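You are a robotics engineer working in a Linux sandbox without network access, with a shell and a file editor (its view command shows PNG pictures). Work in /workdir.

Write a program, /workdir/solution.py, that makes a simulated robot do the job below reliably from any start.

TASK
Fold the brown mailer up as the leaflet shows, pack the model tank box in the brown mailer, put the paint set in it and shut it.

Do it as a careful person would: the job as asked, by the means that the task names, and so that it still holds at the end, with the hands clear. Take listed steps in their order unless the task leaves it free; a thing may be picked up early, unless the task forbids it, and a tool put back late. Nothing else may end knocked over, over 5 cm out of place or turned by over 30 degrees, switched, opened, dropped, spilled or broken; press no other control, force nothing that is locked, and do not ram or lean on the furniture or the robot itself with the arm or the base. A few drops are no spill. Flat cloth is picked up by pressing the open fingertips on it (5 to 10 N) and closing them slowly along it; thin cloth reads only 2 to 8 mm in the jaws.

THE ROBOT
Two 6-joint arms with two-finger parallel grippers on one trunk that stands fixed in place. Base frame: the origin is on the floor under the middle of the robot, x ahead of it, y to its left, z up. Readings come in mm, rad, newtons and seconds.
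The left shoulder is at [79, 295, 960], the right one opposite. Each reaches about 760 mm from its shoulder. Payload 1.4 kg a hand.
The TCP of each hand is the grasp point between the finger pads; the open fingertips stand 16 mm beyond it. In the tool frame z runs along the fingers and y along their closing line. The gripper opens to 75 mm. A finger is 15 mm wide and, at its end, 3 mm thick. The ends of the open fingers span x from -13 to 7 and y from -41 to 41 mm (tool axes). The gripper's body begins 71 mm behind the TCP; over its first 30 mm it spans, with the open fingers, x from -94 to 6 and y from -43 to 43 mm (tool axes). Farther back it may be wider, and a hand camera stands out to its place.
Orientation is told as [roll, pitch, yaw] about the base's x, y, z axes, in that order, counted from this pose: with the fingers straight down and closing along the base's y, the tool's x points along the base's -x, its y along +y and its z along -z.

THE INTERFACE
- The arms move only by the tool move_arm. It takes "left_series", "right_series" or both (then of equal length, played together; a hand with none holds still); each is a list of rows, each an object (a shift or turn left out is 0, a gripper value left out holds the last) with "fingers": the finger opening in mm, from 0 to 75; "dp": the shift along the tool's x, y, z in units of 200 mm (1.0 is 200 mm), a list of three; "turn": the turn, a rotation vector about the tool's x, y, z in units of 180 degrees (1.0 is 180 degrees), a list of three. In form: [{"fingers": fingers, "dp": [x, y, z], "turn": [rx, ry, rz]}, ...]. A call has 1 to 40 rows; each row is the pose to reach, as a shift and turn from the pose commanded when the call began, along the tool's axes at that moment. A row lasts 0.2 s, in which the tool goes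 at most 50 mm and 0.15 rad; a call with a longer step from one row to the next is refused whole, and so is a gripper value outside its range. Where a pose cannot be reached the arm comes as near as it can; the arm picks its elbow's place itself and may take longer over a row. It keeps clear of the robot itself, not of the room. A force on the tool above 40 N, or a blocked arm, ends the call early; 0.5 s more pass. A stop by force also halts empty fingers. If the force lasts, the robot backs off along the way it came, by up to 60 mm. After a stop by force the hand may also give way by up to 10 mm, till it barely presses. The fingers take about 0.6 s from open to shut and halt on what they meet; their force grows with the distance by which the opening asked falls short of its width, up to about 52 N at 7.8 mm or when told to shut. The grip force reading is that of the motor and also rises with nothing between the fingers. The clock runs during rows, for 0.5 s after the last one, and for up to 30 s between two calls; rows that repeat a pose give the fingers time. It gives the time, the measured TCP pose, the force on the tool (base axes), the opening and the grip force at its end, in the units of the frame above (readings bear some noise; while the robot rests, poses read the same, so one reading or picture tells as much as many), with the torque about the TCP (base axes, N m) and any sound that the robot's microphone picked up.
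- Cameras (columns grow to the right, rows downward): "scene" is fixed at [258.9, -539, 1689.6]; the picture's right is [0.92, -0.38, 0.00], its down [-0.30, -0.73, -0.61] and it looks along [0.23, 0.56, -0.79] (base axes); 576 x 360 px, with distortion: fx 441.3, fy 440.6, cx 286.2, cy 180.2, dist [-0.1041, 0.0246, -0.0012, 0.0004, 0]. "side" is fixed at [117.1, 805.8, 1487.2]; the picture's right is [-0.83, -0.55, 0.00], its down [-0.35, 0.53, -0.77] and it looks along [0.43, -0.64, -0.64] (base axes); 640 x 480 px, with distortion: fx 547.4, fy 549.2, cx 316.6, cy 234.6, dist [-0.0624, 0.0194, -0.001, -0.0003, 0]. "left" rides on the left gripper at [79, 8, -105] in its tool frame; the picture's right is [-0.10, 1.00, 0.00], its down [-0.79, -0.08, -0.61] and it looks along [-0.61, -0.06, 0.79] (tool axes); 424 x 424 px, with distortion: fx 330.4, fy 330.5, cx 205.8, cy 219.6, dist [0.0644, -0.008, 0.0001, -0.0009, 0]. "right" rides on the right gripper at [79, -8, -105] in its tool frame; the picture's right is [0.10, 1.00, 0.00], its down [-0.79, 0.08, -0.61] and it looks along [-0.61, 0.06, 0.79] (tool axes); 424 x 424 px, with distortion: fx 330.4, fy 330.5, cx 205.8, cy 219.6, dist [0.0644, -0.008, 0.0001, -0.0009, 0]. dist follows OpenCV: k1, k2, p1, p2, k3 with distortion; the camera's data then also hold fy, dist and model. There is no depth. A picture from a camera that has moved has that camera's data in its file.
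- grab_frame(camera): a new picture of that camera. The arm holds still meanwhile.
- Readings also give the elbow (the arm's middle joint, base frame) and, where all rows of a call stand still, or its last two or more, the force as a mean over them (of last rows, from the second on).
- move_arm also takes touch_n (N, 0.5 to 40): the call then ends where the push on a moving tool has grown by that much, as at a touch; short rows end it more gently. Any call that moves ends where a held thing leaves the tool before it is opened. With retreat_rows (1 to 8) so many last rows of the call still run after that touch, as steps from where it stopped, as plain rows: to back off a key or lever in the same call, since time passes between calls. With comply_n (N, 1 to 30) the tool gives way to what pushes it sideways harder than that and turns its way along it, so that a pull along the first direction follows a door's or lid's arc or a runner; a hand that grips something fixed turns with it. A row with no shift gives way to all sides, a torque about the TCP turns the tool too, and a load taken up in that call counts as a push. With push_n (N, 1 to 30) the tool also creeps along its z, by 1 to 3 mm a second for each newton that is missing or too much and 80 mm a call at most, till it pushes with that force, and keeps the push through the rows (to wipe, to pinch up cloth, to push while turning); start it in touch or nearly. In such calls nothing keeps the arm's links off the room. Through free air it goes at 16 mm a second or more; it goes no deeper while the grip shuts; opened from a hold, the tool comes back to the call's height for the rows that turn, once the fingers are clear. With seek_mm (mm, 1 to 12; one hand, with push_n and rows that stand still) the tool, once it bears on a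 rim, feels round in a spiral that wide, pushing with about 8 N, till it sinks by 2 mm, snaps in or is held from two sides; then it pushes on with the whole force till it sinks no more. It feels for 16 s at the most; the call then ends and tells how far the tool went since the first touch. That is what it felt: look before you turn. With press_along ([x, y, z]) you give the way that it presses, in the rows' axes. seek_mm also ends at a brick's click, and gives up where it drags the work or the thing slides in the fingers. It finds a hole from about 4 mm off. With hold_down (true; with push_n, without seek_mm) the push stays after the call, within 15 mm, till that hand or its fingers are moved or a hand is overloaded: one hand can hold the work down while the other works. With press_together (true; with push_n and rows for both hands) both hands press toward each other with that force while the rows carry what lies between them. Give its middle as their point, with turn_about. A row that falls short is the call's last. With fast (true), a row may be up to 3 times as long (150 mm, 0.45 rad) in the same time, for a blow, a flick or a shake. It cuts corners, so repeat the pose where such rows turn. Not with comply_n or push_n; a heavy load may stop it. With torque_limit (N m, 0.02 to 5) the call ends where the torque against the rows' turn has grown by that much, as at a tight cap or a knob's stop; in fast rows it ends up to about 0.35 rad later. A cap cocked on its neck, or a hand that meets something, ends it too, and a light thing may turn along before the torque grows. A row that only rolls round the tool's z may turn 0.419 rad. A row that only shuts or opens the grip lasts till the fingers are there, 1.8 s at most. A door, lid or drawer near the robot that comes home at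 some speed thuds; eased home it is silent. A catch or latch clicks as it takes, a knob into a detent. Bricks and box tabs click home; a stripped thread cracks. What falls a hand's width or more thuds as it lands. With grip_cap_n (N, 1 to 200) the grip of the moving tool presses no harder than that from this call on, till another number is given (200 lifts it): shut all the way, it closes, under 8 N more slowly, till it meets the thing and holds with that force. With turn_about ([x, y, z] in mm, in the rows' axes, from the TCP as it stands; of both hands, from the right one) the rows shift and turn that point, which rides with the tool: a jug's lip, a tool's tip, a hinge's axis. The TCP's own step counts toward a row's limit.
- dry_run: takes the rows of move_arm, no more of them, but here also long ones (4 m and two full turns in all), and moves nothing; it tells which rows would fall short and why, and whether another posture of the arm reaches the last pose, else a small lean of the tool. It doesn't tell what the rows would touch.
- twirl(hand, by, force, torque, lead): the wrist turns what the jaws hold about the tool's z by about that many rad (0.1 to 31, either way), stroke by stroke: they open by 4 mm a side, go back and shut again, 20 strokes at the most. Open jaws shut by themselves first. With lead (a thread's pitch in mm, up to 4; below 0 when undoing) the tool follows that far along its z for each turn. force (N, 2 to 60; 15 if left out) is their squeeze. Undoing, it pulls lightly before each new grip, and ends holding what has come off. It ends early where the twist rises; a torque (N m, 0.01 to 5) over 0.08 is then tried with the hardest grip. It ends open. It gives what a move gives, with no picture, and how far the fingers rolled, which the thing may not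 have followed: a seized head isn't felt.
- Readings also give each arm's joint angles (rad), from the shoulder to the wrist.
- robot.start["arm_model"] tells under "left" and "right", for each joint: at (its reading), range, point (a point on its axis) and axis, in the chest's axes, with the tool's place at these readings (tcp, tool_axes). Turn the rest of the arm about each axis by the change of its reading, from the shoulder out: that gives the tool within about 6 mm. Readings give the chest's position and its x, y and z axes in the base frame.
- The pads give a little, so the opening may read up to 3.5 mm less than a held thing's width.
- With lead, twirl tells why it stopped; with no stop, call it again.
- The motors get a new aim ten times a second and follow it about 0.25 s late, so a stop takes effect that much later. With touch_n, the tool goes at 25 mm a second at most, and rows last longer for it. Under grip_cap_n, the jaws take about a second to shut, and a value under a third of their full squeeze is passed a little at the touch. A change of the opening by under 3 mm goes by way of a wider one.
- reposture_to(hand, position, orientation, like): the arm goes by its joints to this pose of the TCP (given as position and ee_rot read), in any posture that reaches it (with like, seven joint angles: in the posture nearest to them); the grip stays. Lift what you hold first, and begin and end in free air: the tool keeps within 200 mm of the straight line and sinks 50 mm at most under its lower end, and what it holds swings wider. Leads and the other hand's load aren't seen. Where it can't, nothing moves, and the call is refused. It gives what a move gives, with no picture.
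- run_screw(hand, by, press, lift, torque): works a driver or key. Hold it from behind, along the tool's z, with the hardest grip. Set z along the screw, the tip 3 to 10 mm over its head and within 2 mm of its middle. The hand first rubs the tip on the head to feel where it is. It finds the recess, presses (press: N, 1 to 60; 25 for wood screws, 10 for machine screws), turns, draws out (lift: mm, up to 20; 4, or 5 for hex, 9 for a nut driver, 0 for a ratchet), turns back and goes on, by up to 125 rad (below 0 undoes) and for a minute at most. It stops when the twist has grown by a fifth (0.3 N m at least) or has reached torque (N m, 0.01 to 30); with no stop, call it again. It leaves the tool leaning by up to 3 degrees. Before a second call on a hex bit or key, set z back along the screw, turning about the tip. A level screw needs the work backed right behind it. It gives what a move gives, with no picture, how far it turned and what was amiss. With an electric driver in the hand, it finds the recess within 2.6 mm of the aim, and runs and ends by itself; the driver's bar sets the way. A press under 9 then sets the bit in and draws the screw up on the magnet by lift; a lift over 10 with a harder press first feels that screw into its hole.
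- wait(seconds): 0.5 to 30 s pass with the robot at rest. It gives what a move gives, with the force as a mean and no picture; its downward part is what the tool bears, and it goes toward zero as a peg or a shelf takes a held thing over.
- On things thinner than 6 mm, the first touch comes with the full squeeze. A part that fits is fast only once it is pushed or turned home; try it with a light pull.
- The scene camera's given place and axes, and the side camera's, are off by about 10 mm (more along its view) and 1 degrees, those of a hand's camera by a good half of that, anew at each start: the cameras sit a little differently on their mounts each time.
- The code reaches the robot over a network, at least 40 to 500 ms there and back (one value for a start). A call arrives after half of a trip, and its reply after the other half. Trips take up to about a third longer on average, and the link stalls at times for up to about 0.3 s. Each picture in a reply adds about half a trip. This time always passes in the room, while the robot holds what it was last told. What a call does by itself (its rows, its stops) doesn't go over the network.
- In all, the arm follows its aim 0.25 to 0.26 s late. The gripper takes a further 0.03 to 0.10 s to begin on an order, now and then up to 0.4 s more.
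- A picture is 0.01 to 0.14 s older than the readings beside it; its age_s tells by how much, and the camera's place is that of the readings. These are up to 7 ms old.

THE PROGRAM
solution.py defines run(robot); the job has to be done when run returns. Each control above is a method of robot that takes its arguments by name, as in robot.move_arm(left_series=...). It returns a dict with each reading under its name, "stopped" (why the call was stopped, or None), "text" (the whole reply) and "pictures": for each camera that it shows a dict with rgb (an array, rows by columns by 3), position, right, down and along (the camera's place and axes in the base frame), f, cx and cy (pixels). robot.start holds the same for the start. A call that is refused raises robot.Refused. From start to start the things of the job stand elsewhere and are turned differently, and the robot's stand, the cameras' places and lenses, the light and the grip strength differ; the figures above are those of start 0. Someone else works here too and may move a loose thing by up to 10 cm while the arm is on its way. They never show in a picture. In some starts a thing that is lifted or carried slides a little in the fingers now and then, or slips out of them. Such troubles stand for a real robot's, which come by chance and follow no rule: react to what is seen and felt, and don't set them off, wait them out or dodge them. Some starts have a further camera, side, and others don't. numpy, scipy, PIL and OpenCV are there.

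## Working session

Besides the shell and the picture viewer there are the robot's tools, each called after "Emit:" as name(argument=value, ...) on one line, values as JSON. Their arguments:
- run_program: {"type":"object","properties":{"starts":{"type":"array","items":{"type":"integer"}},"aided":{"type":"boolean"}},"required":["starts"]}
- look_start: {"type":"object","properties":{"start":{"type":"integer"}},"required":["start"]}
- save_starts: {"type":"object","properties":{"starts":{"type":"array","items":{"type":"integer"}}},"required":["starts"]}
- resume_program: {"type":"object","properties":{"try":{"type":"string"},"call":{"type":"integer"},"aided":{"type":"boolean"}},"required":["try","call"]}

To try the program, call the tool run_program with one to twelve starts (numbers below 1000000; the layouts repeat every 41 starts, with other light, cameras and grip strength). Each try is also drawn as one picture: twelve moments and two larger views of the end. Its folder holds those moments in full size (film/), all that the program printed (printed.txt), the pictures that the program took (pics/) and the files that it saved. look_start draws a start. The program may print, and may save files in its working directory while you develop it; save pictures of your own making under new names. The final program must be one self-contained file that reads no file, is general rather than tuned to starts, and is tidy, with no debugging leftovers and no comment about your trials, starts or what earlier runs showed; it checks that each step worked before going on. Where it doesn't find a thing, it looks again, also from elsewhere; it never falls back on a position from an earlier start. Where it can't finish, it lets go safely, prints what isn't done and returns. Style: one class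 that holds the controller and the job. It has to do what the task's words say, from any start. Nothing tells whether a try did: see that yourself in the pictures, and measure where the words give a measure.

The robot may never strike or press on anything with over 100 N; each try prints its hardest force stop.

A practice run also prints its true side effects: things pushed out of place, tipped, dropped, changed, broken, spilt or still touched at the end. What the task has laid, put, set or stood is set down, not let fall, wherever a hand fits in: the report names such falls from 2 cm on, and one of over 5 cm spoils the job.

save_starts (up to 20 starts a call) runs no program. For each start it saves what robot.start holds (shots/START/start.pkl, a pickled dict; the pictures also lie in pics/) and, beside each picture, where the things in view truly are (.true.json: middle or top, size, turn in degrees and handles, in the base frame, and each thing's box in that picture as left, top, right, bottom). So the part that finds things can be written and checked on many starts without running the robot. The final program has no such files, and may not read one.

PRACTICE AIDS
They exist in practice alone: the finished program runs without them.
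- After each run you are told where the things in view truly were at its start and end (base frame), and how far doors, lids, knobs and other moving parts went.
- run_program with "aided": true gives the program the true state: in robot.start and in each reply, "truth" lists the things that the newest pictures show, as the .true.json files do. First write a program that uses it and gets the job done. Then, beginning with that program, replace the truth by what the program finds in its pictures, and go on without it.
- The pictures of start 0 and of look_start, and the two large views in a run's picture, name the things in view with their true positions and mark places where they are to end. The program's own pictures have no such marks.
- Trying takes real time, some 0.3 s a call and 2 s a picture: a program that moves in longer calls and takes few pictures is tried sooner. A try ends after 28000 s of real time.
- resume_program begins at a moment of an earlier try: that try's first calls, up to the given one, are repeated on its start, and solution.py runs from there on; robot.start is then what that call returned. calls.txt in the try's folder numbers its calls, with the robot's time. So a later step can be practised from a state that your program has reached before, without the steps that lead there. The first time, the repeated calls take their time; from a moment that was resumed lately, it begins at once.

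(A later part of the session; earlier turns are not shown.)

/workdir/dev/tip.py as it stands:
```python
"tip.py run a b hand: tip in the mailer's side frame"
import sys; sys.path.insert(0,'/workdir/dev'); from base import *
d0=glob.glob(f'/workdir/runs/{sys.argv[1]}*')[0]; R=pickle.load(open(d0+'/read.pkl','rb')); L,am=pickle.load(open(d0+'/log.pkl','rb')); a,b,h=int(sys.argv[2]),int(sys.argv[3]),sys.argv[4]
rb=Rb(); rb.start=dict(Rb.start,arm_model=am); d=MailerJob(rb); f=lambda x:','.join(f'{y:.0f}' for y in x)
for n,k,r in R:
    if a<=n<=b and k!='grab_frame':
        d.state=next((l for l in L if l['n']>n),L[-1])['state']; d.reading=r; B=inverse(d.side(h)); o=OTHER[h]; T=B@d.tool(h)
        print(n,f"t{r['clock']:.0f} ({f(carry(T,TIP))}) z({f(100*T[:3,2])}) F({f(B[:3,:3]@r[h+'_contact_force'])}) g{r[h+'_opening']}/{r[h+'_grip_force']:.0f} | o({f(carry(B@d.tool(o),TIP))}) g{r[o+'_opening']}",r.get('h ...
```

```bash
cd /workdir; cat src/c_model.py src/d_find.py src/d_see.py; cat dev/harness.py dev/t1.py dev/mk.py
```

```text
    # ------------------------------------------------------------------ the mailer's model

    @staticmethod
    def cut_panels():
        def panel(name, parent, pivot, across, outline):
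            outline = np.array(outline, float)
            normals = unit((np.roll(outline, -1, 0) - outline) @ [[0, -1], [1, 0]])
            return Panel(name, parent, np.r_[pivot, CARD / 2], np.array([across[1], -across[0], 0.0]), outline, normals,
                         (normals * outline).sum(1))

        panels = [panel("base", None, (0, 0), (0, 0), BASE)] + [panel(*row) for row in PANELS[:4]]
        middle = [p.name for p in panels]
        for hand, side in SIDE.items():
            for name, parent, pivot, across, outline in PANELS[4:]:
                flip = np.array([side, 1])
                panels.append(panel(f"{hand} {name}", parent if parent in middle else f"{hand} {parent}",
                                    flip * pivot, flip * across, (flip * outline)[::side]))
        return panels

    def box(self):
        return frame(Rotation.from_euler("xyz", self.state[POSE][:3]).as_matrix(), self.state[POSE][3:])

    def side(self, hand, pose=None):
        """The mailer's frame with u towards that hand."""
        return (self.box() if pose is None else pose) @ np.diag([SIDE[hand], 1.0, 1.0, 1.0])

    def crease(self, name, towards, poses=None):
        """A frame on the panel's crease that rides with its parent: u along it, the way of `towards`; v across it."""
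        panel = self.panels[self.index[name]]
        pose = (self.panel_poses() if poses is None else poses)[self.index[panel.parent]]
        along = panel.axis * np.sign(pose[:3, :3] @ panel.axis @ towards)
        return pose @ frame(np.array([along, np.cross(Z, panel.axis), Z]).T, panel.pivot * (1, 1, 0))

    def fold(self, name):
        return float(np.degrees(self.state[FOLDS][self.index[name] - 1]))

    def panel_poses(self):
        """For each panel, the pose that takes the flat blank's coordinates to the base frame."""
        poses = [self.box()]
        for panel, angle in zip(self.panels[1:], self.state[FOLDS]):
            rotation = cv2.Rodrigues(panel.axis * angle)[0]
            poses.append(poses[self.index[panel.parent]] @ frame(rotation, panel.pivot - rotation @ panel.pivot))
        return np.array(poses)

    def restart(self, where, values, deviations):
        """Sets part of the state anew, unrelated to all that is known."""
        where = np.arange(len(self.state))[where]
        self.state[where] = values
        self.spread[where, :] = self.spread[:, where] = 0
        self.spread[where, where] = np.square(deviations)

    def expect(self, name, degrees, doubt):
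        self.known[self.index[name] - 1] = degrees
        self.restart(FOLDS.start + self.index[name] - 1, np.radians(degrees), np.radians(doubt))

    def place(self, pose, doubt):
        """Takes the mailer to lie on the table about there."""
        yaw = np.arctan2(pose[1, 0], pose[0, 0])
        self.restart(POSE, [0, 0, yaw, pose[0, 3], pose[1, 3], TABLE], [1e-3, 1e-3, doubt / 150, doubt, doubt, 0.1])

    def edge_marks(self):
        """Points along the cut edges and the creases, each with its panel and the direction out of that."""
        marks = []
        for k, panel in enumerate(self.panels[1:], 1):
            corners = panel.outline
            for n, (first, second) in enumerate(zip(corners, np.roll(corners, -1, 0))):
                count = max(1, int(np.linalg.norm(second - first) / 5))
                for part in (np.arange(count) + 0.5) / count:
                    point, crease = first + part * (second - first), n == len(corners) - 1
                    joined = any(p.parent == panel.name and (p.normals @ (point + 2.5 * panel.normals[n]) < p.limits).all()
                                 for p in self.panels)
                    notch = np.hypot(point[0], point[1] + 112) < 13
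                    slot = abs(abs(point[0]) - 88) < 3 and abs(point[1]) < 14 or abs(point[0]) > 215 and abs(point[1]) < 12
                    if (crease or not joined) and not (notch or slot):
                        marks.append((k, self.index[panel.parent] if crease else k, *point, *panel.normals[n],
                                      panel.name.endswith(("top", "inner"))))
        marks = np.array(marks)
        flat, owners, mates = np.zeros((len(marks), 1)), marks[:, 0].astype(int), marks[:, 1].astype(int)
        moved = np.eye(len(self.panels), dtype=bool)
        for k, panel in enumerate(self.panels[1:], 1):
            moved[k] |= moved[self.index[panel.parent]]
        return {"panel": owners, "mate": mates, "point": np.c_[marks[:, 2:4], flat + CARD / 2], "out": np.c_[marks[:, 4:6], flat],
                "crease": owners != mates, "double": marks[:, 6] > 0, "moved": moved[mates, 1:]}

    # ------------------------------------------------------------------ finding things

    def in_sight(self, shot, pose, points):
        """The points' pixels, and whether they fall inside the picture."""
        pixels, size = self.project(shot, pose, points), np.array(shot["red"].shape[::-1])
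        ahead = unit(points - pose[:3, 3]) @ pose[:3, 2] > 0.7
        return pixels, ahead & (np.abs(pixels - size / 2) < size / 2 - 2).all(-1)

    def plan(self, shot, image, height=0.0):
        """The image laid out on the cells of the table's plane; zero where the camera does not see."""
        pixels, seen = self.in_sight(shot, self.camera_pose(shot)[0], CELLS + height * Z)
        return self.sample(image.astype(np.float32), pixels) * seen

    def search(self, shots, within=None):
        """Tries the mailer's shadow, as each camera would cast it on the table, at every place and turn, or near ones only."""
        plans = [np.pad(self.plan(shot, shot["card"] * 1.0 - shot["table"]), 70) for shot in shots]
        eyes = [self.camera_pose(shot)[0][:3, 3] for shot in shots]
        best, middle = (-np.inf, None), self.box()[:3, 3]
        allowed = (np.abs(CELLS - middle) < within if within else np.abs(CELLS - (430, 0, TABLE)) < (230, 330, 1)).all(-1)
        corners = [carry(inverse(self.box()) @ pose, np.c_[panel.outline, np.full(len(panel.outline), CARD)])
                   for panel, pose in zip(self.panels, self.panel_poses())]
        most = 15 if within else 180 if self.fold("back") < 45 else 60
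        for yaw in np.degrees(self.state[POSE][2]) + np.arange(-most, most + 1, 3):
            scores = 0
            for plan, eye in zip(plans, eyes):
                shadow = np.zeros((141, 141), np.float32)
                for points in corners:
                    rays = carry(frame(turn(Z, yaw), middle), points) - eye
                    cast = eye + rays * (TABLE - eye[2]) / np.minimum(rays[:, 2:], -30) - middle
                    cv2.fillPoly(shadow, [np.round(16 * (cast[:, 1::-1] / CELL + 70)).astype(np.int32)], 1.0, shift=4)
                scores = scores + cv2.matchTemplate(plan, 2 * shadow - cv2.dilate(shadow, np.ones((9, 9))), cv2.TM_CCORR)
            cell = np.unravel_index(np.where(allowed, scores, -np.inf).argmax(), scores.shape)
            if scores[cell] > best[0]:
                best = (scores[cell], frame(turn(Z, yaw), CELLS[cell]))
        return best[1]

    def table_edge(self, shots):
        """Where the bright table top begins, coming from the robot."""
        rise = 0
        for shot in shots:
            top, seen = (self.plan(shot, image) for image in (shot["table"], np.ones(shot["red"].shape)))
            rise = rise + (top * np.roll(top, -2, 0) * np.roll(top, -6, 0) * np.roll(seen - top, 2, 0)).sum(1)
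        ahead = CELLS[:, 0, 0]
        return ahead[np.where((ahead > 120) & (ahead < 420), gaussian_filter1d(rise, 1.5), -1).argmax()] - CELL / 2

    @staticmethod
    def coloured(shot, name):
        red, green, blue = shot["colour"].transpose(2, 0, 1) + 6
        if name == TANK:
            return (green > 1.08 * red) & (green > 1.1 * blue)
        return (red > 1.4 * green) & (red - blue < 1.2 * (red - green))

    def fit_block(self, shot, name, start, free):
        """Moves the thing's block, in the free directions, until it spans its colour's patch; gives its pose and misfit."""
        camera, size = self.camera_pose(shot)[0], SIZE[name]
        block = np.array([(u, v, z) for u in (-0.5, 0.5) for v in (-0.5, 0.5) for z in (0, 1)]) * size
        around = [(*(0.85 * size[0] * np.array(polar(a))), size[2] / 2) for a in range(0, 360, 30)]
        window = cv2.fillPoly(np.zeros(shot["red"].shape, np.uint8),
                              [self.project(shot, camera, carry(start, around)).astype(np.int32)], 1)
        _, labels, stats, _ = cv2.connectedComponentsWithStats(window * self.coloured(shot, name))
        areas = stats[:, cv2.CC_STAT_AREA] * (np.arange(len(stats)) > 0)
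        if areas.max() < 20:
            return start, np.inf
        ways = np.array(polar(np.arange(0, 360, 10)))
        extent = (np.argwhere(areas[labels] > 0.03 * areas.max())[:, ::-1] @ ways).max(0)

        def pose(x):
            return start @ screw(x[:-1] @ np.diag([0.02] * 3 + [1] * 3)[free])

        def misfit(x):
            spans = (self.project(shot, camera, carry(pose(x), block)) @ ways).max(0)
            return np.r_[spans + x[-1] - extent, 3 * x[-1], 0.03 * x[:-1]]

        found = least_squares(misfit, np.zeros(len(free) + 1), loss="soft_l1")
        scale = np.linalg.norm(start[:3, 3] - camera[:3, 3]) / shot["focal"][0]
        return pose(found.x), scale * np.sqrt(np.mean(found.fun[:len(extent)] ** 2))

    def see_thing(self, shot, name, height=0.0):
        """The thing's pose, if it lies flat at that height, and the misfit in mm, which is infinite if it is not in view."""
        size = SIZE[name]
        plan = self.plan(shot, self.coloured(shot, name), height + size[2])
        plan *= (np.abs(CELLS[..., :2] - (self.edge + 270, self.lane + 110)) < (290, 500)).all(-1)
        share = cv2.GaussianBlur(plan, (0, 0), 35 / CELL)
        if share.max() < 0.04:
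            return None, np.inf
        guess = CELLS[np.unravel_index(share.argmax(), share.shape)] + height * Z
        return min((self.fit_block(shot, name, frame(turn(Z, yaw), guess), [2, 3, 4])
                    for yaw in (0, 45, 90, 135)), key=lambda found: found[1])

    # ------------------------------------------------------------------ seeing

    def snap(self, camera):
        return self.prepare(camera, self.robot.grab_frame(camera=camera)["pictures"][camera])

    def prepare(self, camera, picture):
        axes = Rotation.from_matrix(np.array([picture[key] for key in ("right", "down", "along")]).T).as_matrix()
        shot = {"camera": camera, "pose": frame(axes, picture["position"]), "rgb": picture["rgb"],
                "focal": np.array([picture["f"], picture.get("fy", picture["f"])]),
                "centre": np.array([picture["cx"], picture["cy"]]), "dist": np.array(picture.get("dist", np.zeros(5)))}
        if camera in HANDS:
            shot.update(joints=self.read_joints(camera), opening=self.opening[camera],
                        pose=inverse(self.read_pose(camera)) @ shot["pose"])
        colour = gaussian_filter(picture["rgb"].astype(np.float32), (0.7, 0.7, 0))
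        pale = (np.ptp(colour, axis=2) < 0.3 * colour.max(2)) & (colour[..., 2] > 0.7 * np.percentile(colour[..., 2], 98))
        pale &= colour.max(2) < 250
        if pale.mean() > 0.03:
            self.white[camera] = unit(np.median(colour[pale], axis=0)) * 3 ** 0.5
        shot["colour"] = colour = colour / self.white.get(camera, 1.0)
        red, green, blue = colour.transpose(2, 0, 1)
        card = (red - blue > 0.28 * red) & (green > 0.6 * red) & (red > 30)
        share = (red - blue) / (red + 8) * (green > 0.55 * red) * (green < red)
        level = np.median(share[card]) if card.any() else 0.45
        dark = 0.55 * np.median(red[card]) if card.any() else 70
        shot.update(red=red, card=card, tint=np.clip(share / level, 0, 1), dark=dark,
                    table=(np.ptp(colour, axis=2) < 0.2 * red) & (green > 1.15 * dark))
        return shot

    def camera_pose(self, shot):
        """The camera's true pose, and how each of its unknowns would move it (turn, shift at the origin)."""
        camera, twists = shot["camera"], np.zeros((len(self.state), 6))
        pose = shot["pose"]
        if camera in HANDS:
            tool, axes, points = self.true_chain(camera, shot["joints"])
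            twists[ZERO[camera]] = np.c_[axes, np.cross(points, axes)]
            pose = tool @ pose
        for where in (MOUNT[camera], WOBBLE):
            pose = pose @ screw(self.state[where])
            axes = pose[:3, :3].T
            twists[where] = np.block([[axes, np.cross(pose[:3, 3], axes)], [np.zeros((3, 3)), axes]])
        return pose, twists

    @staticmethod
    def project(shot, pose, points):
        local = carry(inverse(pose), points)
        x, y = (local[..., k] / np.maximum(local[..., 2], 1.0) for k in (0, 1))
        k1, k2, p1, p2, _ = shot["dist"]
        r2 = np.minimum(x * x + y * y, 1.5)
        radial = 1 + k1 * r2 + k2 * r2 * r2
        return np.stack([x * radial + 2 * p1 * x * y + p2 * (r2 + 2 * x * x),
                         y * radial + 2 * p2 * x * y + p1 * (r2 + 2 * y * y)], -1) * shot["focal"] + shot["centre"]

    @staticmethod
    def sample(image, pixels):
        return map_coordinates(image, [pixels[..., 1], pixels[..., 0]], order=1, mode="nearest")

    def learn_fingertips(self, shot):
        """Finds the two open fingertips in a hand's picture, which tells where its camera sits."""
        where, level = MOUNT[shot["camera"]], np.median(shot["red"][shot["card"]]) if shot["card"].any() else 150
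        tips = np.array([(6.0, side * (shot["opening"] / 2 + 1.4), 14.0) for side in (-1, 1)])

        def pixels(mount):
            return self.project(shot, shot["pose"] @ screw(mount), tips)

        for k, guess in enumerate(pixels(self.state[where])):
            left, top = np.maximum(guess.astype(int) - (35, 40), 0)
            window = cv2.resize(shot["red"][top:top + 90, left:left + 70], None, fx=4, fy=4, interpolation=cv2.INTER_CUBIC)
            finger = np.percentile(window[-60:], 10)
            dark = cv2.morphologyEx((window < (finger + level) / 2).astype(np.uint8), cv2.MORPH_OPEN, np.ones((7, 7)))
            labels = cv2.connectedComponents(dark)[1]
            rows, columns = np.nonzero((labels == np.bincount(labels[-1], dark[-1]).argmax()) & (dark > 0))
            if len(rows) < 2000 or rows.min() < 8 or np.ptp(columns[rows < rows.min() + 28]) > 50:
                continue
            seen = np.array([columns[rows < rows.min() + 8].mean() - 1.5, rows.min() - 2]) / 4 + (left, top)
            now = pixels(self.state[where])[k]
            slope = np.zeros((2, len(self.state)))
            slope[:, where] = np.array([(pixels(self.state[where] + d)[k] - now) / 1e-4 for d in 1e-4 * np.eye(6)]).T
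            doubt = slope @ self.spread @ slope.T + 0.7 ** 2 * np.eye(2)
< truncated lines 253-300 >
...""
        steps, size = np.arange(-reach - 8, reach + 8.01, 0.5), np.array(shot["red"].shape[::-1])
        lines = edges.pixels[:, None] + edges.normals[:, None] * steps[:, None]
        sideways = (edges.normals @ [[0, -1], [1, 0]])[:, None]
        red, tint = (np.mean([self.sample(shot[key], lines + d * sideways) for d in (-2.5, 0, 2.5)], axis=0)
                     for key in ("red", "tint"))
        light = np.log(red + 4)
        outline = -2 * gaussian_filter1d(tint, 1.5, order=1, axis=1) / 0.12
        outline *= (np.roll(tint, 7, 1) > 0.6) & (np.roll(tint, -9, 1) < 0.4) & (np.roll(red, -12, 1) > shot["dark"])
        card = (np.roll(tint, 9, 1) > 0.5) & (np.roll(tint, -9, 1) > 0.5)
        step = 2 * np.abs(gaussian_filter1d(light, 2, order=1, axis=1)) / 0.04 * card
        groove = 150 * gaussian_filter1d(light, 4, order=2, axis=1) * card / 0.1
        strength = np.select([edges.kinds[:, None] == OUTLINE, edges.kinds[:, None] == STEP], [outline, step], groove)
        inside = (np.abs(lines - size / 2) < size / 2 - 3).all(-1)
        covered = (np.minimum(np.roll(red, 7, 1), np.roll(red, -7, 1)) < shot["dark"]) & ~card
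        wrong = (np.roll(tint, 7, 1) < 0.3) & (np.roll(red, 7, 1) > shot["dark"])
        kept = np.abs(steps) <= reach
        strength *= np.roll(inside, -12, 1) & np.roll(inside, 9, 1)
        return steps[kept], strength[:, kept], np.where(wrong, 1.5, np.where(covered, 0, 0.5))[:, len(steps) // 2]

    def support(self, shot, among=True):
        """How well the picture bears out these marks."""
        edges = self.edges_in_view(shot, among)
        if not len(edges.numbers):
            return 0.0
        steps, strength, against = self.edge_strength(shot, edges, 2.5)
        gain = (np.minimum(strength, 1.5) * (1 - (steps / 4) ** 2)).max(1) - against
        return float(gain[edges.kinds != GROOVE].sum())

    def edge_errors(self, shot, edges):
        """How far the marks lie from their edges (pixels), and how that changes with the state."""
        (pose, twists), poses = self.camera_pose(shot), self.panel_poses()
        own = poses[self.marks["panel"][edges.numbers]]
        points = np.einsum("nij,nj->ni", own[:, :3, :3], edges.points) + own[:, :3, 3]
        pixels = self.project(shot, pose, points)
        slopes = np.stack([dot(self.project(shot, pose, points + 0.01 * axis) - pixels, edges.normals) / 0.01 for axis in np.eye(3)], 1)
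        axes = np.array([poses[0][:3, 0], poses[0][:3, 1], Z])
        twists = -twists
        twists[POSE] = np.block([[axes, np.cross(poses[0][:3, 3], axes)], [np.zeros((3, 3)), np.eye(3)]])
        for k, (panel, link) in enumerate(zip(self.panels[1:], poses[1:]), FOLDS.start):
            axis = link[:3, :3] @ panel.axis
            twists[k] = np.r_[axis, np.cross(carry(link, panel.pivot), axis)]
        jacobian = np.c_[np.cross(points, slopes), slopes] @ twists.T
        jacobian[:, FOLDS] *= self.marks["moved"][edges.numbers]
        return dot(pixels - edges.pixels, edges.normals), jacobian

    def find_edges(self, shot, reach, among):
        """Looks across each mark in view for its edge; only outlines are trusted from far off."""
        edges = self.edges_in_view(shot, among)
        steps, strength, _ = self.edge_strength(shot, edges, reach)
        best = (np.minimum(strength, 2 + 0.1 * strength) * (1 - 0.4 * np.abs(steps) / reach)).argmax(1).clip(1, len(steps) - 2)
        before, peak, after = (strength[np.arange(len(best)), best + k] for k in (-1, 0, 1))
        offsets = steps[best] + 0.5 * np.clip(0.5 * (before - after) / np.minimum(before - 2 * peak + after, -1e-9), -1, 1)
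        found = (peak > 0.7) & (np.abs(offsets) < reach - 0.3) & ((edges.kinds == OUTLINE) | (reach <= 6))
        edges = edges._replace(pixels=edges.pixels + edges.normals * offsets[:, None])
        return Edges(*(column[found] for column in edges))

    def draw_in(self, shot, prior, reaches, among=True):
        """Draws the state towards the edges in the picture; gives what is then known of it."""
        knowledge = np.linalg.inv(self.spread)
        for reach in reaches:
            edges = self.find_edges(shot, reach, among)
            scale = np.maximum(np.where(edges.kinds == STEP, 1.8, 0.9), reach / 4)
            for _ in range(3):
                errors, jacobian = self.edge_errors(shot, edges)
                weights = 1 / (scale ** 2 + errors ** 2)
                curvature = knowledge + jacobian.T @ (jacobian * weights[:, None])
                self.state -= np.linalg.solve(curvature, jacobian.T @ (errors * weights) + knowledge @ (self.state - prior))
        return curvature

    def scan(self, shot, course):
        """Tries the folds at each stage of the course that they may have taken, and keeps the likeliest."""
        numbers = np.array([self.index[name] - 1 for name in course])
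        where, stages = FOLDS.start + numbers, np.radians(list(course.values())).T
        riding, expected = self.marks["moved"][:, numbers].any(1), self.state[where]
        step = 0.04 if riding.sum() < 100 else 0.025
        tried = np.vstack([np.linspace(a, b, int(np.abs(b - a).max() / step) + 2) for a, b in zip(stages, stages[1:])])
        scores = []
        for angles in tried:
            self.state[where] = angles
            scores.append(self.support(shot, riding) - 2 * np.abs(angles - expected).max())
        self.restart(where, tried[np.argmax(scores)], 0.07)

    def fit(self, shot, reaches, courses=(), start=None):
        """Brings the model into line with the picture; gives the share of its outline that the picture bears out."""
        self.restart(WOBBLE, 0, [0.004] * 3 + [0.9] * 3)
        prior, unsure = self.state.copy(), [self.index[name] - 1 for course in courses for name in course]
        if start is not None:
            self.state[POSE] += (0, 0, rotvec(start[:3, :3] @ self.box()[:3, :3].T)[2], *(start - self.box())[:3, 3])
        self.draw_in(shot, prior, reaches, ~self.marks["moved"][:, unsure].any(1))
        for course in courses:
            self.scan(shot, course)
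        prior[FOLDS][unsure] = self.state[FOLDS][unsure]
        self.spread = np.linalg.inv(self.draw_in(shot, prior, (6, 4, 3)))
        return self.support(shot) / ((self.edges_in_view(shot).kinds != GROOVE).sum() + 20)

import pickle,base64,zlib,time,traceback,sys
np.set_printoptions(precision=1,suppress=True,linewidth=220)
TN={'front':'front wall','back':'back wall','lid':'lid','tuck':'tuck flap'}
for _h in HANDS: TN.update({f'{_h} {a}':f'{_h} {b}' for a,b in(('front ear','front ear'),('back ear','back ear'),('outer','outer wall'),('top','wall top'),('inner','inner wall'),('wing','lid wing'))})
def short(n): return ''.join(w[0] for w in n.split()) if ' ' in n else n
READ=[]; SKIP=[]; WATCH={}; LINES=[]
import builtins
if not MOCK:
    def print(*a): LINES.append(' '.join(map(str,a))); open('log.txt','a').write(LINES[-1]+'\n')
class Spy:
    def __init__(s,robot,n=0): s.r=robot; s.n=n; s.start=robot.start; s.Refused=robot.Refused; s.truth=robot.start.get('truth',[])
    def __getattr__(s,k):
        def f(**kw):
            r=getattr(s.r,k)(**kw); s.n+=1; k=='reposture_to' and print('  reposture',s.n); s.truth=r.get('truth',s.truth); READ.append((s.n,k,{a:b for a,b in r.items() if a not in('pictures','truth')}))
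            for l in r['text'].split('\n'):
                if k!='grab_frame' and k!='dry_run' and (not l.startswith(('left_','right_','chest','clock','head','stopped: no','stopped: None')) and 'joints allow' not in l and 'stops so far' not in l and l.strip()): print('  TXT',s.n,l[:200])
            return r
        return f
class Dev(MailerJob):
    log=[]; saves={}; bias=(2,2.5); last={}; cheat=True
    def T(s): return {t['name'].replace('brown mailer ',''):t for t in s.robot.truth}
    def now(s):
        T=s.T(); m=T.get('brown mailer'); v={short(n):T[t]['now'] for n,t in TN.items() if t in T}
        if m: v.update(x=m['centre'][0],y=m['centre'][1],yaw=m['yaw'],tilt=m['tilt'])
        return v
    def st(s,tag='',cam=None,full=False):
        if MOCK: return
        for c in ([cam] if isinstance(cam,str) else cam or []): s.snap(c)
        v=s.now(); ch={k:x for k,x in v.items() if abs(x-(0 if full else s.last.get(k,0)))>1.4}; s.last.update(ch)
        print(f"[{s.robot.n} t{s.reading['clock']:.0f}]",tag,' '.join(f"{k}={x:.0f}" for k,x in ch.items()))
    def tipstr(s,h):
        B=inverse(s.side(h)); p=carry(B@s.tool(h),TIP); w=carry(B@s.here(h).pose,TIP); f=lambda x:','.join(f'{y:.0f}' for y in x)
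        return f"{h[0]}({f(p)}) m({f(p-w)}) F({f(B[:3,:3]@s.reading[h+'_contact_force'])}) g{s.reading[h+'_opening']:.1f}/{s.reading[h+'_grip_force']:.0f}"
    def caller(s):
        return [f for f in traceback.extract_stack()[:-2] if f.name not in('move','land','leave','lift_off','grip','<listcomp>','spot')][-1]
    def move(s,pace=30.0,rest=0,cap=None,**paths):
        c=s.caller(); w=WATCH.get(c.name)
        if MOCK or not w or traceback.extract_stack()[-2].name in('leave','land'): return MailerJob.move(s,pace,rest,cap,**paths)
        paths={h:[p] if isinstance(p,Spot) else p for h,p in paths.items()}; N=max(map(len,paths.values())); step,cam=w
        for k in range(0,N,step):
            MailerJob.move(s,pace,rest if k+step>=N else 0,cap,**{h:p[k:k+step] or p[-1:] for h,p in paths.items()})
            s.st(f"{c.name[:9]}:{c.lineno}.{min(N,k+step)} "+' '.join(s.tipstr(h) for h in paths),cam or next(iter(paths)))
    def truth_pose(s):
        m=s.T().get('brown mailer'); return m and frame(turn(Z,m['yaw']),m['centre'])
    def fit(s,shot,reaches,courses=(),start=None):
        q=MailerJob.fit(s,shot,reaches,courses,start); T=s.T(); P=s.truth_pose(); names=[n for c in courses for n in c]; st=[f.name for f in traceback.extract_stack()[:-1] if f.name not in('run','attempt','check','fit_or_keep','look','bring')]
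        o=f"[{s.robot.n} t{s.reading['clock']:.0f}] {st[-1][:10]} {shot['camera'][0]} q{q*100:.0f}"
        if P is not None:
            e=s.box()[:2,3]-P[:2,3]-s.bias; a=np.degrees(rotvec(s.box()[:3,:3]@P[:3,:3].T))[2]; t=T['brown mailer']['tilt']
            o+=f" e({e[0]:.0f},{e[1]:.0f},{a:.0f})"*int(np.linalg.norm(e)>4 or abs(a)>2)+f" tilt{t}"*int(t>0)
        for p in s.panels[1:]:
            n=p.name; t=T.get(TN[n],{}).get('now')
            if n in names or t is not None and abs(t-s.fold(n))>6 and not n.endswith(('top','inner')): o+=f" {short(n)}={s.fold(n):.0f}"+(f"/{t:.0f}" if t is not None and abs(t-s.fold(n))>2.5 else '')
        if st[-1]!='calibrate' or q<.5: print(o)
        return q
    def mark_room(s,edge):
        MailerJob.mark_room(s,edge); P=s.truth_pose()
        if P is not None: s.bias=s.box()[:2,3]-P[:2,3]
        print('edge',edge,'box',s.box()[:2,3],np.degrees(s.state[POSE][2]).round(),'bias',np.array(s.bias))
    def search(s,shots,within=None):
        P=MailerJob.search(s,shots,within); within or print('  search',P[:2,3]); return P
    def thing_str(s,name,P,r):
        t=s.T().get(name)
        return f"{name[:5]} r{r:.1f}"+(f" at {P[:2,3].round()}" if P is not None else '')+(f" e{(carry(P,SIZE[name]*Z/2)-t['centre']-np.r_[s.bias,0]).round()} {(np.degrees(np.arctan2(P[1,0],P[0,0]))-t['yaw']+90)%180-90:.0f} tilt{t['tilt']}" if t and P is not None else '')
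    def see_thing(s,shot,name,height=0.):
        P,r=MailerJob.see_thing(s,shot,name,height); c=traceback.extract_stack()[-2].name
        if c!='<genexpr>': print(f'[{s.robot.n}]',c,shot['camera'][0],s.thing_str(name,P,r))
        return P,r
    def fit_block(s,shot,name,start,free):
        P,r=MailerJob.fit_block(s,shot,name,start,free)
        if 5 in free: d=inverse(start)@P; print(f'[{s.robot.n}] in hand',d[:3,3],np.degrees(rotvec(d[:3,:3]))[1].round(),s.thing_str(name,P,r))
        return P,r
    def pull_thing(s,hand,name,target): print('  pull',name[:5],target[:2].round()); MailerJob.pull_thing(s,hand,name,target)
    def land(s,h,g):
        r=MailerJob.land(s,h,g); c=s.caller().name
        if c in('pull_thing','hold_side') and not MOCK: print(f'  land {c} rise{r:.0f}',s.tipstr(h),np.degrees(s.joints[h][[2,3,5]]).round())
        return r
    def let_go(s):
        e=sys.exc_info()[1]
        if e: print('  in',' '.join(f'{f.name}:{f.lineno}' for f in traceback.extract_tb(e.__traceback__)[1:] if f.name not in('move','play','play_rows','send')),*[s.tipstr(h) for h in HANDS]); MOCK or s.st('  truth',HANDS,True)
        MailerJob.let_go(s)
    def attempt(s,title,*a):
        if title in SKIP: return True
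        s.save(title); return MailerJob.attempt(s,title,*a)
    def snap(s,camera):
        shot=MailerJob.snap(s,camera); r=s.reading
        s.log.append(dict(n=s.robot.n,camera=camera,shot={k:v for k,v in shot.items() if k in('camera','pose','rgb','focal','centre','dist','joints','opening')},things=dict(s.things),room=(s.edge,s.lane),truth=s.robot.truth,state=s.state.copy(),spread=s.spread.copy(),opening=dict(s.opening),joints=dict(s.joints),read={h:s.read_joints(h) for h in HANDS},bias=s.bias,where=[f.name for f in traceback.extract_stack()[-7:-1]]))
        return shot
    def need(s,ok):
        if not ok: raise Trouble('need')
    def resync(s):
        if MOCK: return
        for h in HANDS:
            P=s.aim[h]
            if P[2,3]>785 and not s.wrench[h].any() and s.opening[h]>30:
                s.reading=s.robot.reposture_to(hand=h,position=P[:3,3].tolist(),orientation=Rotation.from_matrix(P[:3,:3]@DOWN).as_euler('xyz').tolist(),like=s.reading[h+'_joint angles'])
    def save(s,tag):
        s.saves[tag]=(s.robot.n,pickle.dumps({k:v for k,v in s.__dict__.items() if k not in('robot','reading','panels','marks','index','log')})); print('==',tag,s.robot.n)
def run(robot):
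    d=Dev(Spy(robot)); t=time.time()
    if STATE: d.__dict__.update(pickle.loads(zlib.decompress(base64.b64decode(STATE)))); d.robot.n=CALL; d.resync()
    try: script(d)
    finally:
        if not MOCK: d.st('end',None,True); pickle.dump(d.saves,open('saves.pkl','wb')); pickle.dump(READ,open('read.pkl','wb')); pickle.dump((d.log,robot.start.get('arm_model')),open('log.pkl','wb')); builtins.print(LINES[-2][:150],'troubles',sum(l.startswith('Could') for l in LINES))
WATCH.update(shut_lid=(9,'right'))
def script(d): d.run()
"mk.py script [run tag] -> solution.py"
import sys,glob,pickle,zlib,base64
src=''.join(open(f).read() for f in sorted(glob.glob('/workdir/src/[a-y]_*.py')))
if sys.argv[1]=='final': open('/workdir/solution.py','w').write(src+open('/workdir/src/z_tail.py').read()); sys.exit()
st='STATE=None;CALL=0'
if len(sys.argv)>2:
    d=glob.glob(f'/workdir/runs/{sys.argv[2]}*')[0]; n,b=pickle.load(open(d+'/saves.pkl','rb'))[sys.argv[3]]; st=f"STATE={base64.b64encode(zlib.compress(b))!r};CALL={n}"; print('resume',d,n)
open('/workdir/solution.py','w').write(src+'\nMOCK=False;'+st+'\n'+open('/workdir/dev/harness.py').read()+open('/workdir/dev/common.py').read()+open(f'/workdir/dev/{sys.argv[1]}.py').read())
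```

```bash
cd /workdir; ls runs/078_start169; cat runs/078_start169/log.txt | cut -c1-220 | head -150
```

```text
calls.txt
film
film.png
log.pkl
log.txt
pics
printed.txt
read.pkl
saves.pkl
solution.py
== find the mailer 0
  search [ 465. -125.]
edge 202.5 box [ 465. -125.] -72.0 bias [-5. -7.]
[20 t26] survey s q35 e(-8,2,-1)
[20 t26] survey s q73 e(-7,4,-1)
edge 217.5 box [ 457.8 -120.7] -71.0 bias [-12.2  -2.7]
== make room 21
[23] find_thing l model r0.4 at [460. 257.] e[ 4. -0.  0.] -1 tilt0
  pull model [348. 280.]
  land pull_thing rise2 l(354,132,25) m(0,1,0) F(-0,-0,2) g13.6/0 [111.  14.   2.]
[32] find_thing l model r1.1 at [349. 280.] e[5. 3. 0.] -1 tilt0
== lay the blank out 33
[44 t70] lay_out r q67
[54 t87] lay_out r q69
== raise the front wall 55
[65 t103] raise_fron r q57 front=6
[73 t115] raise_fron r q59 front=15
[81 t127] raise_fron r q62 front=26
[83 t130] raise_fron r q71 front=25
[102 t162] raise_fron r q74 front=65
== raise the back wall 103
[117 t182] raise_back r q63
[129 t203] raise_back l q74
[139 t225] raise_back r q55 back=36
[153 t265] raise_back r q77 back=83
== close the right side 153
[165 t281] close_side r q62 rfe=0 rbe=-12/-15
[171 t304] fold_ear r q66 back=78 rbe=51/54
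[178 t321] fold_ear r q62 back=68 rbe=87
[184 t337] fold_ear r q63 back=68 rfe=89
[188 t355] close_side r q65 back=83
  TXT 199 heard: click
[204 t386] close_side r q61 ro=88 rt=81 ri=96
[214 t402] close_side r q77 ro=87/90 rt=81/87 ri=96/92
== close the left side 214
[226 t418] close_side l q79 lfe=1 lbe=-13
[232 t441] fold_ear l q79 lbe=54
[239 t460] fold_ear l q77 lbe=87
[245 t476] fold_ear l q78 e(-4,-3,-1) lfe=87
  TXT 257 heard: click
[262 t510] close_side l q72 lo=88 lt=84/80 li=97
[272 t526] close_side l q75 lo=88 lt=86 li=97/93
== pack the model tank box 272
[289 t549] pack l q76
[291] find_thing l model r0.8 at [347. 281.] e[4. 4. 0.] -1 tilt0
[299] in hand [-0.1  0.  -1.1] 1.0 model r4.3 at [346. 282.] e[ 6.  4. -1.] -2 tilt0
[302] in hand [-1.3  0.   1.4] -0.0 model r3.6 at [ 385. -102.] e[-3. -3.  3.] -2 tilt0
[310 t588] pack l q68
[312] lies_inside l model r4.0 at [ 396. -120.] e[  9. -20.   0.] 1 tilt0
== pack the paint set 312
[330 t618] take_front l q73 e(-3,-3,-1)
[345 t642] pack r q60
[347] find_thing r paint r0.4 at [ 642. -277.] e[-2. -8.  0.] -1 tilt0
  pull paint [ 561. -278.]
  land pull_thing rise-3 r(-90,297,14) m(1,-0,-2) F(3,-3,6) g14.3/0 [50. 33.  2.]
[356] find_thing r paint r0.5 at [ 567. -276.] e[ 1. -3.  0.] -0 tilt0
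[365] in hand [-5.6 -0.   0.3] 0.0 paint r0.3 at [ 566. -279.] e[ 2. -5. -5.] 0 tilt0
[367] in hand [0.7 0.  4.5] -0.0 paint r0.5 at [ 381. -109.] e[-3. -2.  3.] -1 tilt0
[375 t701] pack r q58 e(1,-4,-1)
[377] lies_inside r paint r1.1 at [ 387. -107.] e[ 0. -2.  0.] -0 tilt0
== fold the left wing 377
[392 t725] close_wing l q68
[394 t727] close_wing l q66 lid=1 lw=2
[403 t746] close_wing l q61 e(-1,-5,-1) lid=1 lw=89
[408 t754] close_wing l q54
== fold the right wing 408
[421 t774] close_wing r q57
[423 t776] close_wing r q56 e(-2,-5,-1) lid=4/1 lw=100/91 rw=3
[431 t794] close_wing r q52 lid=0 lw=99/91 rw=89
  reposture 436
[437 t803] close_wing r q50 lw=78/91 rw=88/120
== shut the lid 437
[440 t808] shut l q47
  land hold_side rise4 l(80,-34,69) m(2,0,-4) F(0,-1,10) g20.1/0 [111.  13. -58.]
[446 t817] shut r q63 lid=2 tuck=1
[455 t836] shut r q61 lid=1 tuck=36/47
[465 t855] shut r q66 lid=-7 tuck=56
[472 t870] shut_lid:1525.4 r(1,6,144) m(1,6,3) F(0,3,5) g61.8/0 front=90 back=91 lid=26 tuck=89 lfe=89 lbe=90 lo=90 lt=86 li=94 lw=91 rt=84 rw=91 x=397 y=-96 yaw=-101
[474 t872] shut_lid:1526.1 l(23,77,55) m(-0,-2,1) F(2,-5,1) g26.3/0 
[476 t873] shut_lid:1527.1 l(24,75,54) m(1,5,0) F(-2,8,-2) g26.0/0 
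[478 t876] shut_lid:1530.5 r(4,-15,92) m(4,-2,-2) F(-1,1,2) g25.2/4 l(25,68,52) m(1,-2,-2) F(-0,5,-1) g26.2/0 lid=57 tuck=146 ri=95
[480 t878] shut_lid:1532.1 r(5,-19,74) m(4,-1,-4) F(1,-3,4) g34.5/3 lid=71 tuck=136
[482 t881] shut_lid:1537.3 r(1,-35,73) m(0,2,-2) F(0,1,3) g54.2/1 l(25,69,52) m(2,-1,-1) F(-0,-1,-1) g26.4/0 lid=77 tuck=100 x=392
[484 t883] shut_lid:1538.2 r(5,-42,62) m(5,1,-2) F(1,-1,16) g62.2/0 l(23,81,55) m(-0,2,1) F(0,-3,0) g26.4/0 lid=91 tuck=88 rfe=89 ro=90 x=388
[486 t885] shut_lid:1539.2 l(134,79,52) m(1,-1,-2) F(-1,3,-2) g26.4/0 r(2,-42,115) m(1,1,1) F(0,-0,-2) g62.2/0 lid=79 tuck=99
[488 t888] shut r q88 lid=81 tuck=95/99
[494 t899] shut r q87 e(1,-6,-0) lid=83/89 tuck=92
The mailer is folded, packed and shut.
[500 t910] end front=89 back=91 lid=89 tuck=90 lt=86 lw=91 rfe=89 rbe=90 ro=90 rt=84 ri=95 rw=91 x=388 y=-97 yaw=-100
```

```bash
cd /workdir; python dev/tip.py 078_start169 295 309 left; sed -n 290,312p runs/078_start169/calls.txt | cut -c1-250; cat runs/078_start169/printed.txt | tail -20
```

```text
295 t560 (359,163,31) z(28,20,-94) F(1,-3,1) g74.5/0 | o(-125,-175,177) g75.1 
296 t561 (358,162,5) z(28,20,-94) F(1,-2,4) g74.5/0 | o(-125,-175,177) g75.1 
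297 t565 (359,164,5) z(28,21,-94) F(-1,-0,3) g53.0/18 | o(-125,-174,178) g75.1 
298 t566 (359,163,47) z(28,21,-94) F(-1,1,-2) g53.0/18 | o(-125,-174,178) g75.1 
300 t576 (17,-3,117) z(-33,-0,-94) F(8,-1,-1) g53.0/18 | o(-125,-174,178) g75.1 
301 t577 (-3,-0,87) z(-33,-0,-94) F(6,-1,-2) g53.0/18 | o(-125,-174,178) g75.1 
303 t578 (-6,0,79) z(-34,0,-94) F(-1,-1,1) g53.0/17 | o(-125,-174,178) g75.1 
304 t578 (-3,1,75) z(-33,0,-94) F(0,1,-0) g53.0/17 | o(-125,-174,178) g75.1 
305 t579 (-3,-0,74) z(-33,-0,-94) F(6,-1,0) g53.0/18 | o(-125,-174,178) g75.1 
306 t582 (-2,-2,9) z(-33,-0,-94) F(1,0,8) g53.0/17 | o(-125,-174,178) g75.1 
307 t583 (-3,-1,10) z(-33,0,-94) F(5,-1,5) g62.6/0 | o(-125,-174,178) g75.1 
308 t586 (-5,-0,80) z(-33,-0,-94) F(3,-1,-2) g63.1/0 | o(-125,-174,178) g75.1 
309 t588 (120,-22,110) z(-17,17,-97) F(-4,2,0) g75.0/0 | o(-125,-174,178) g75.1 
290 553.2 s move_arm
291 553.3 s grab_frame
292 557.3 s move_arm
293 558.3 s move_arm
294 559.1 s move_arm
295 559.9 s move_arm
296 561.4 s move_arm
297 564.6 s move_arm
298 566.2 s move_arm
299 566.3 s grab_frame
300 575.6 s move_arm
301 576.6 s move_arm
302 576.7 s grab_frame
303 577.7 s move_arm
304 578.5 s move_arm
305 579.4 s move_arm
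306 582.0 s move_arm
307 583.4 s move_arm
308 585.7 s move_arm
309 587.5 s move_arm
310 587.6 s grab_frame
311 590.4 s move_arm
312 590.5 s grab_frame
The mailer is folded, packed and shut. troubles 0
```

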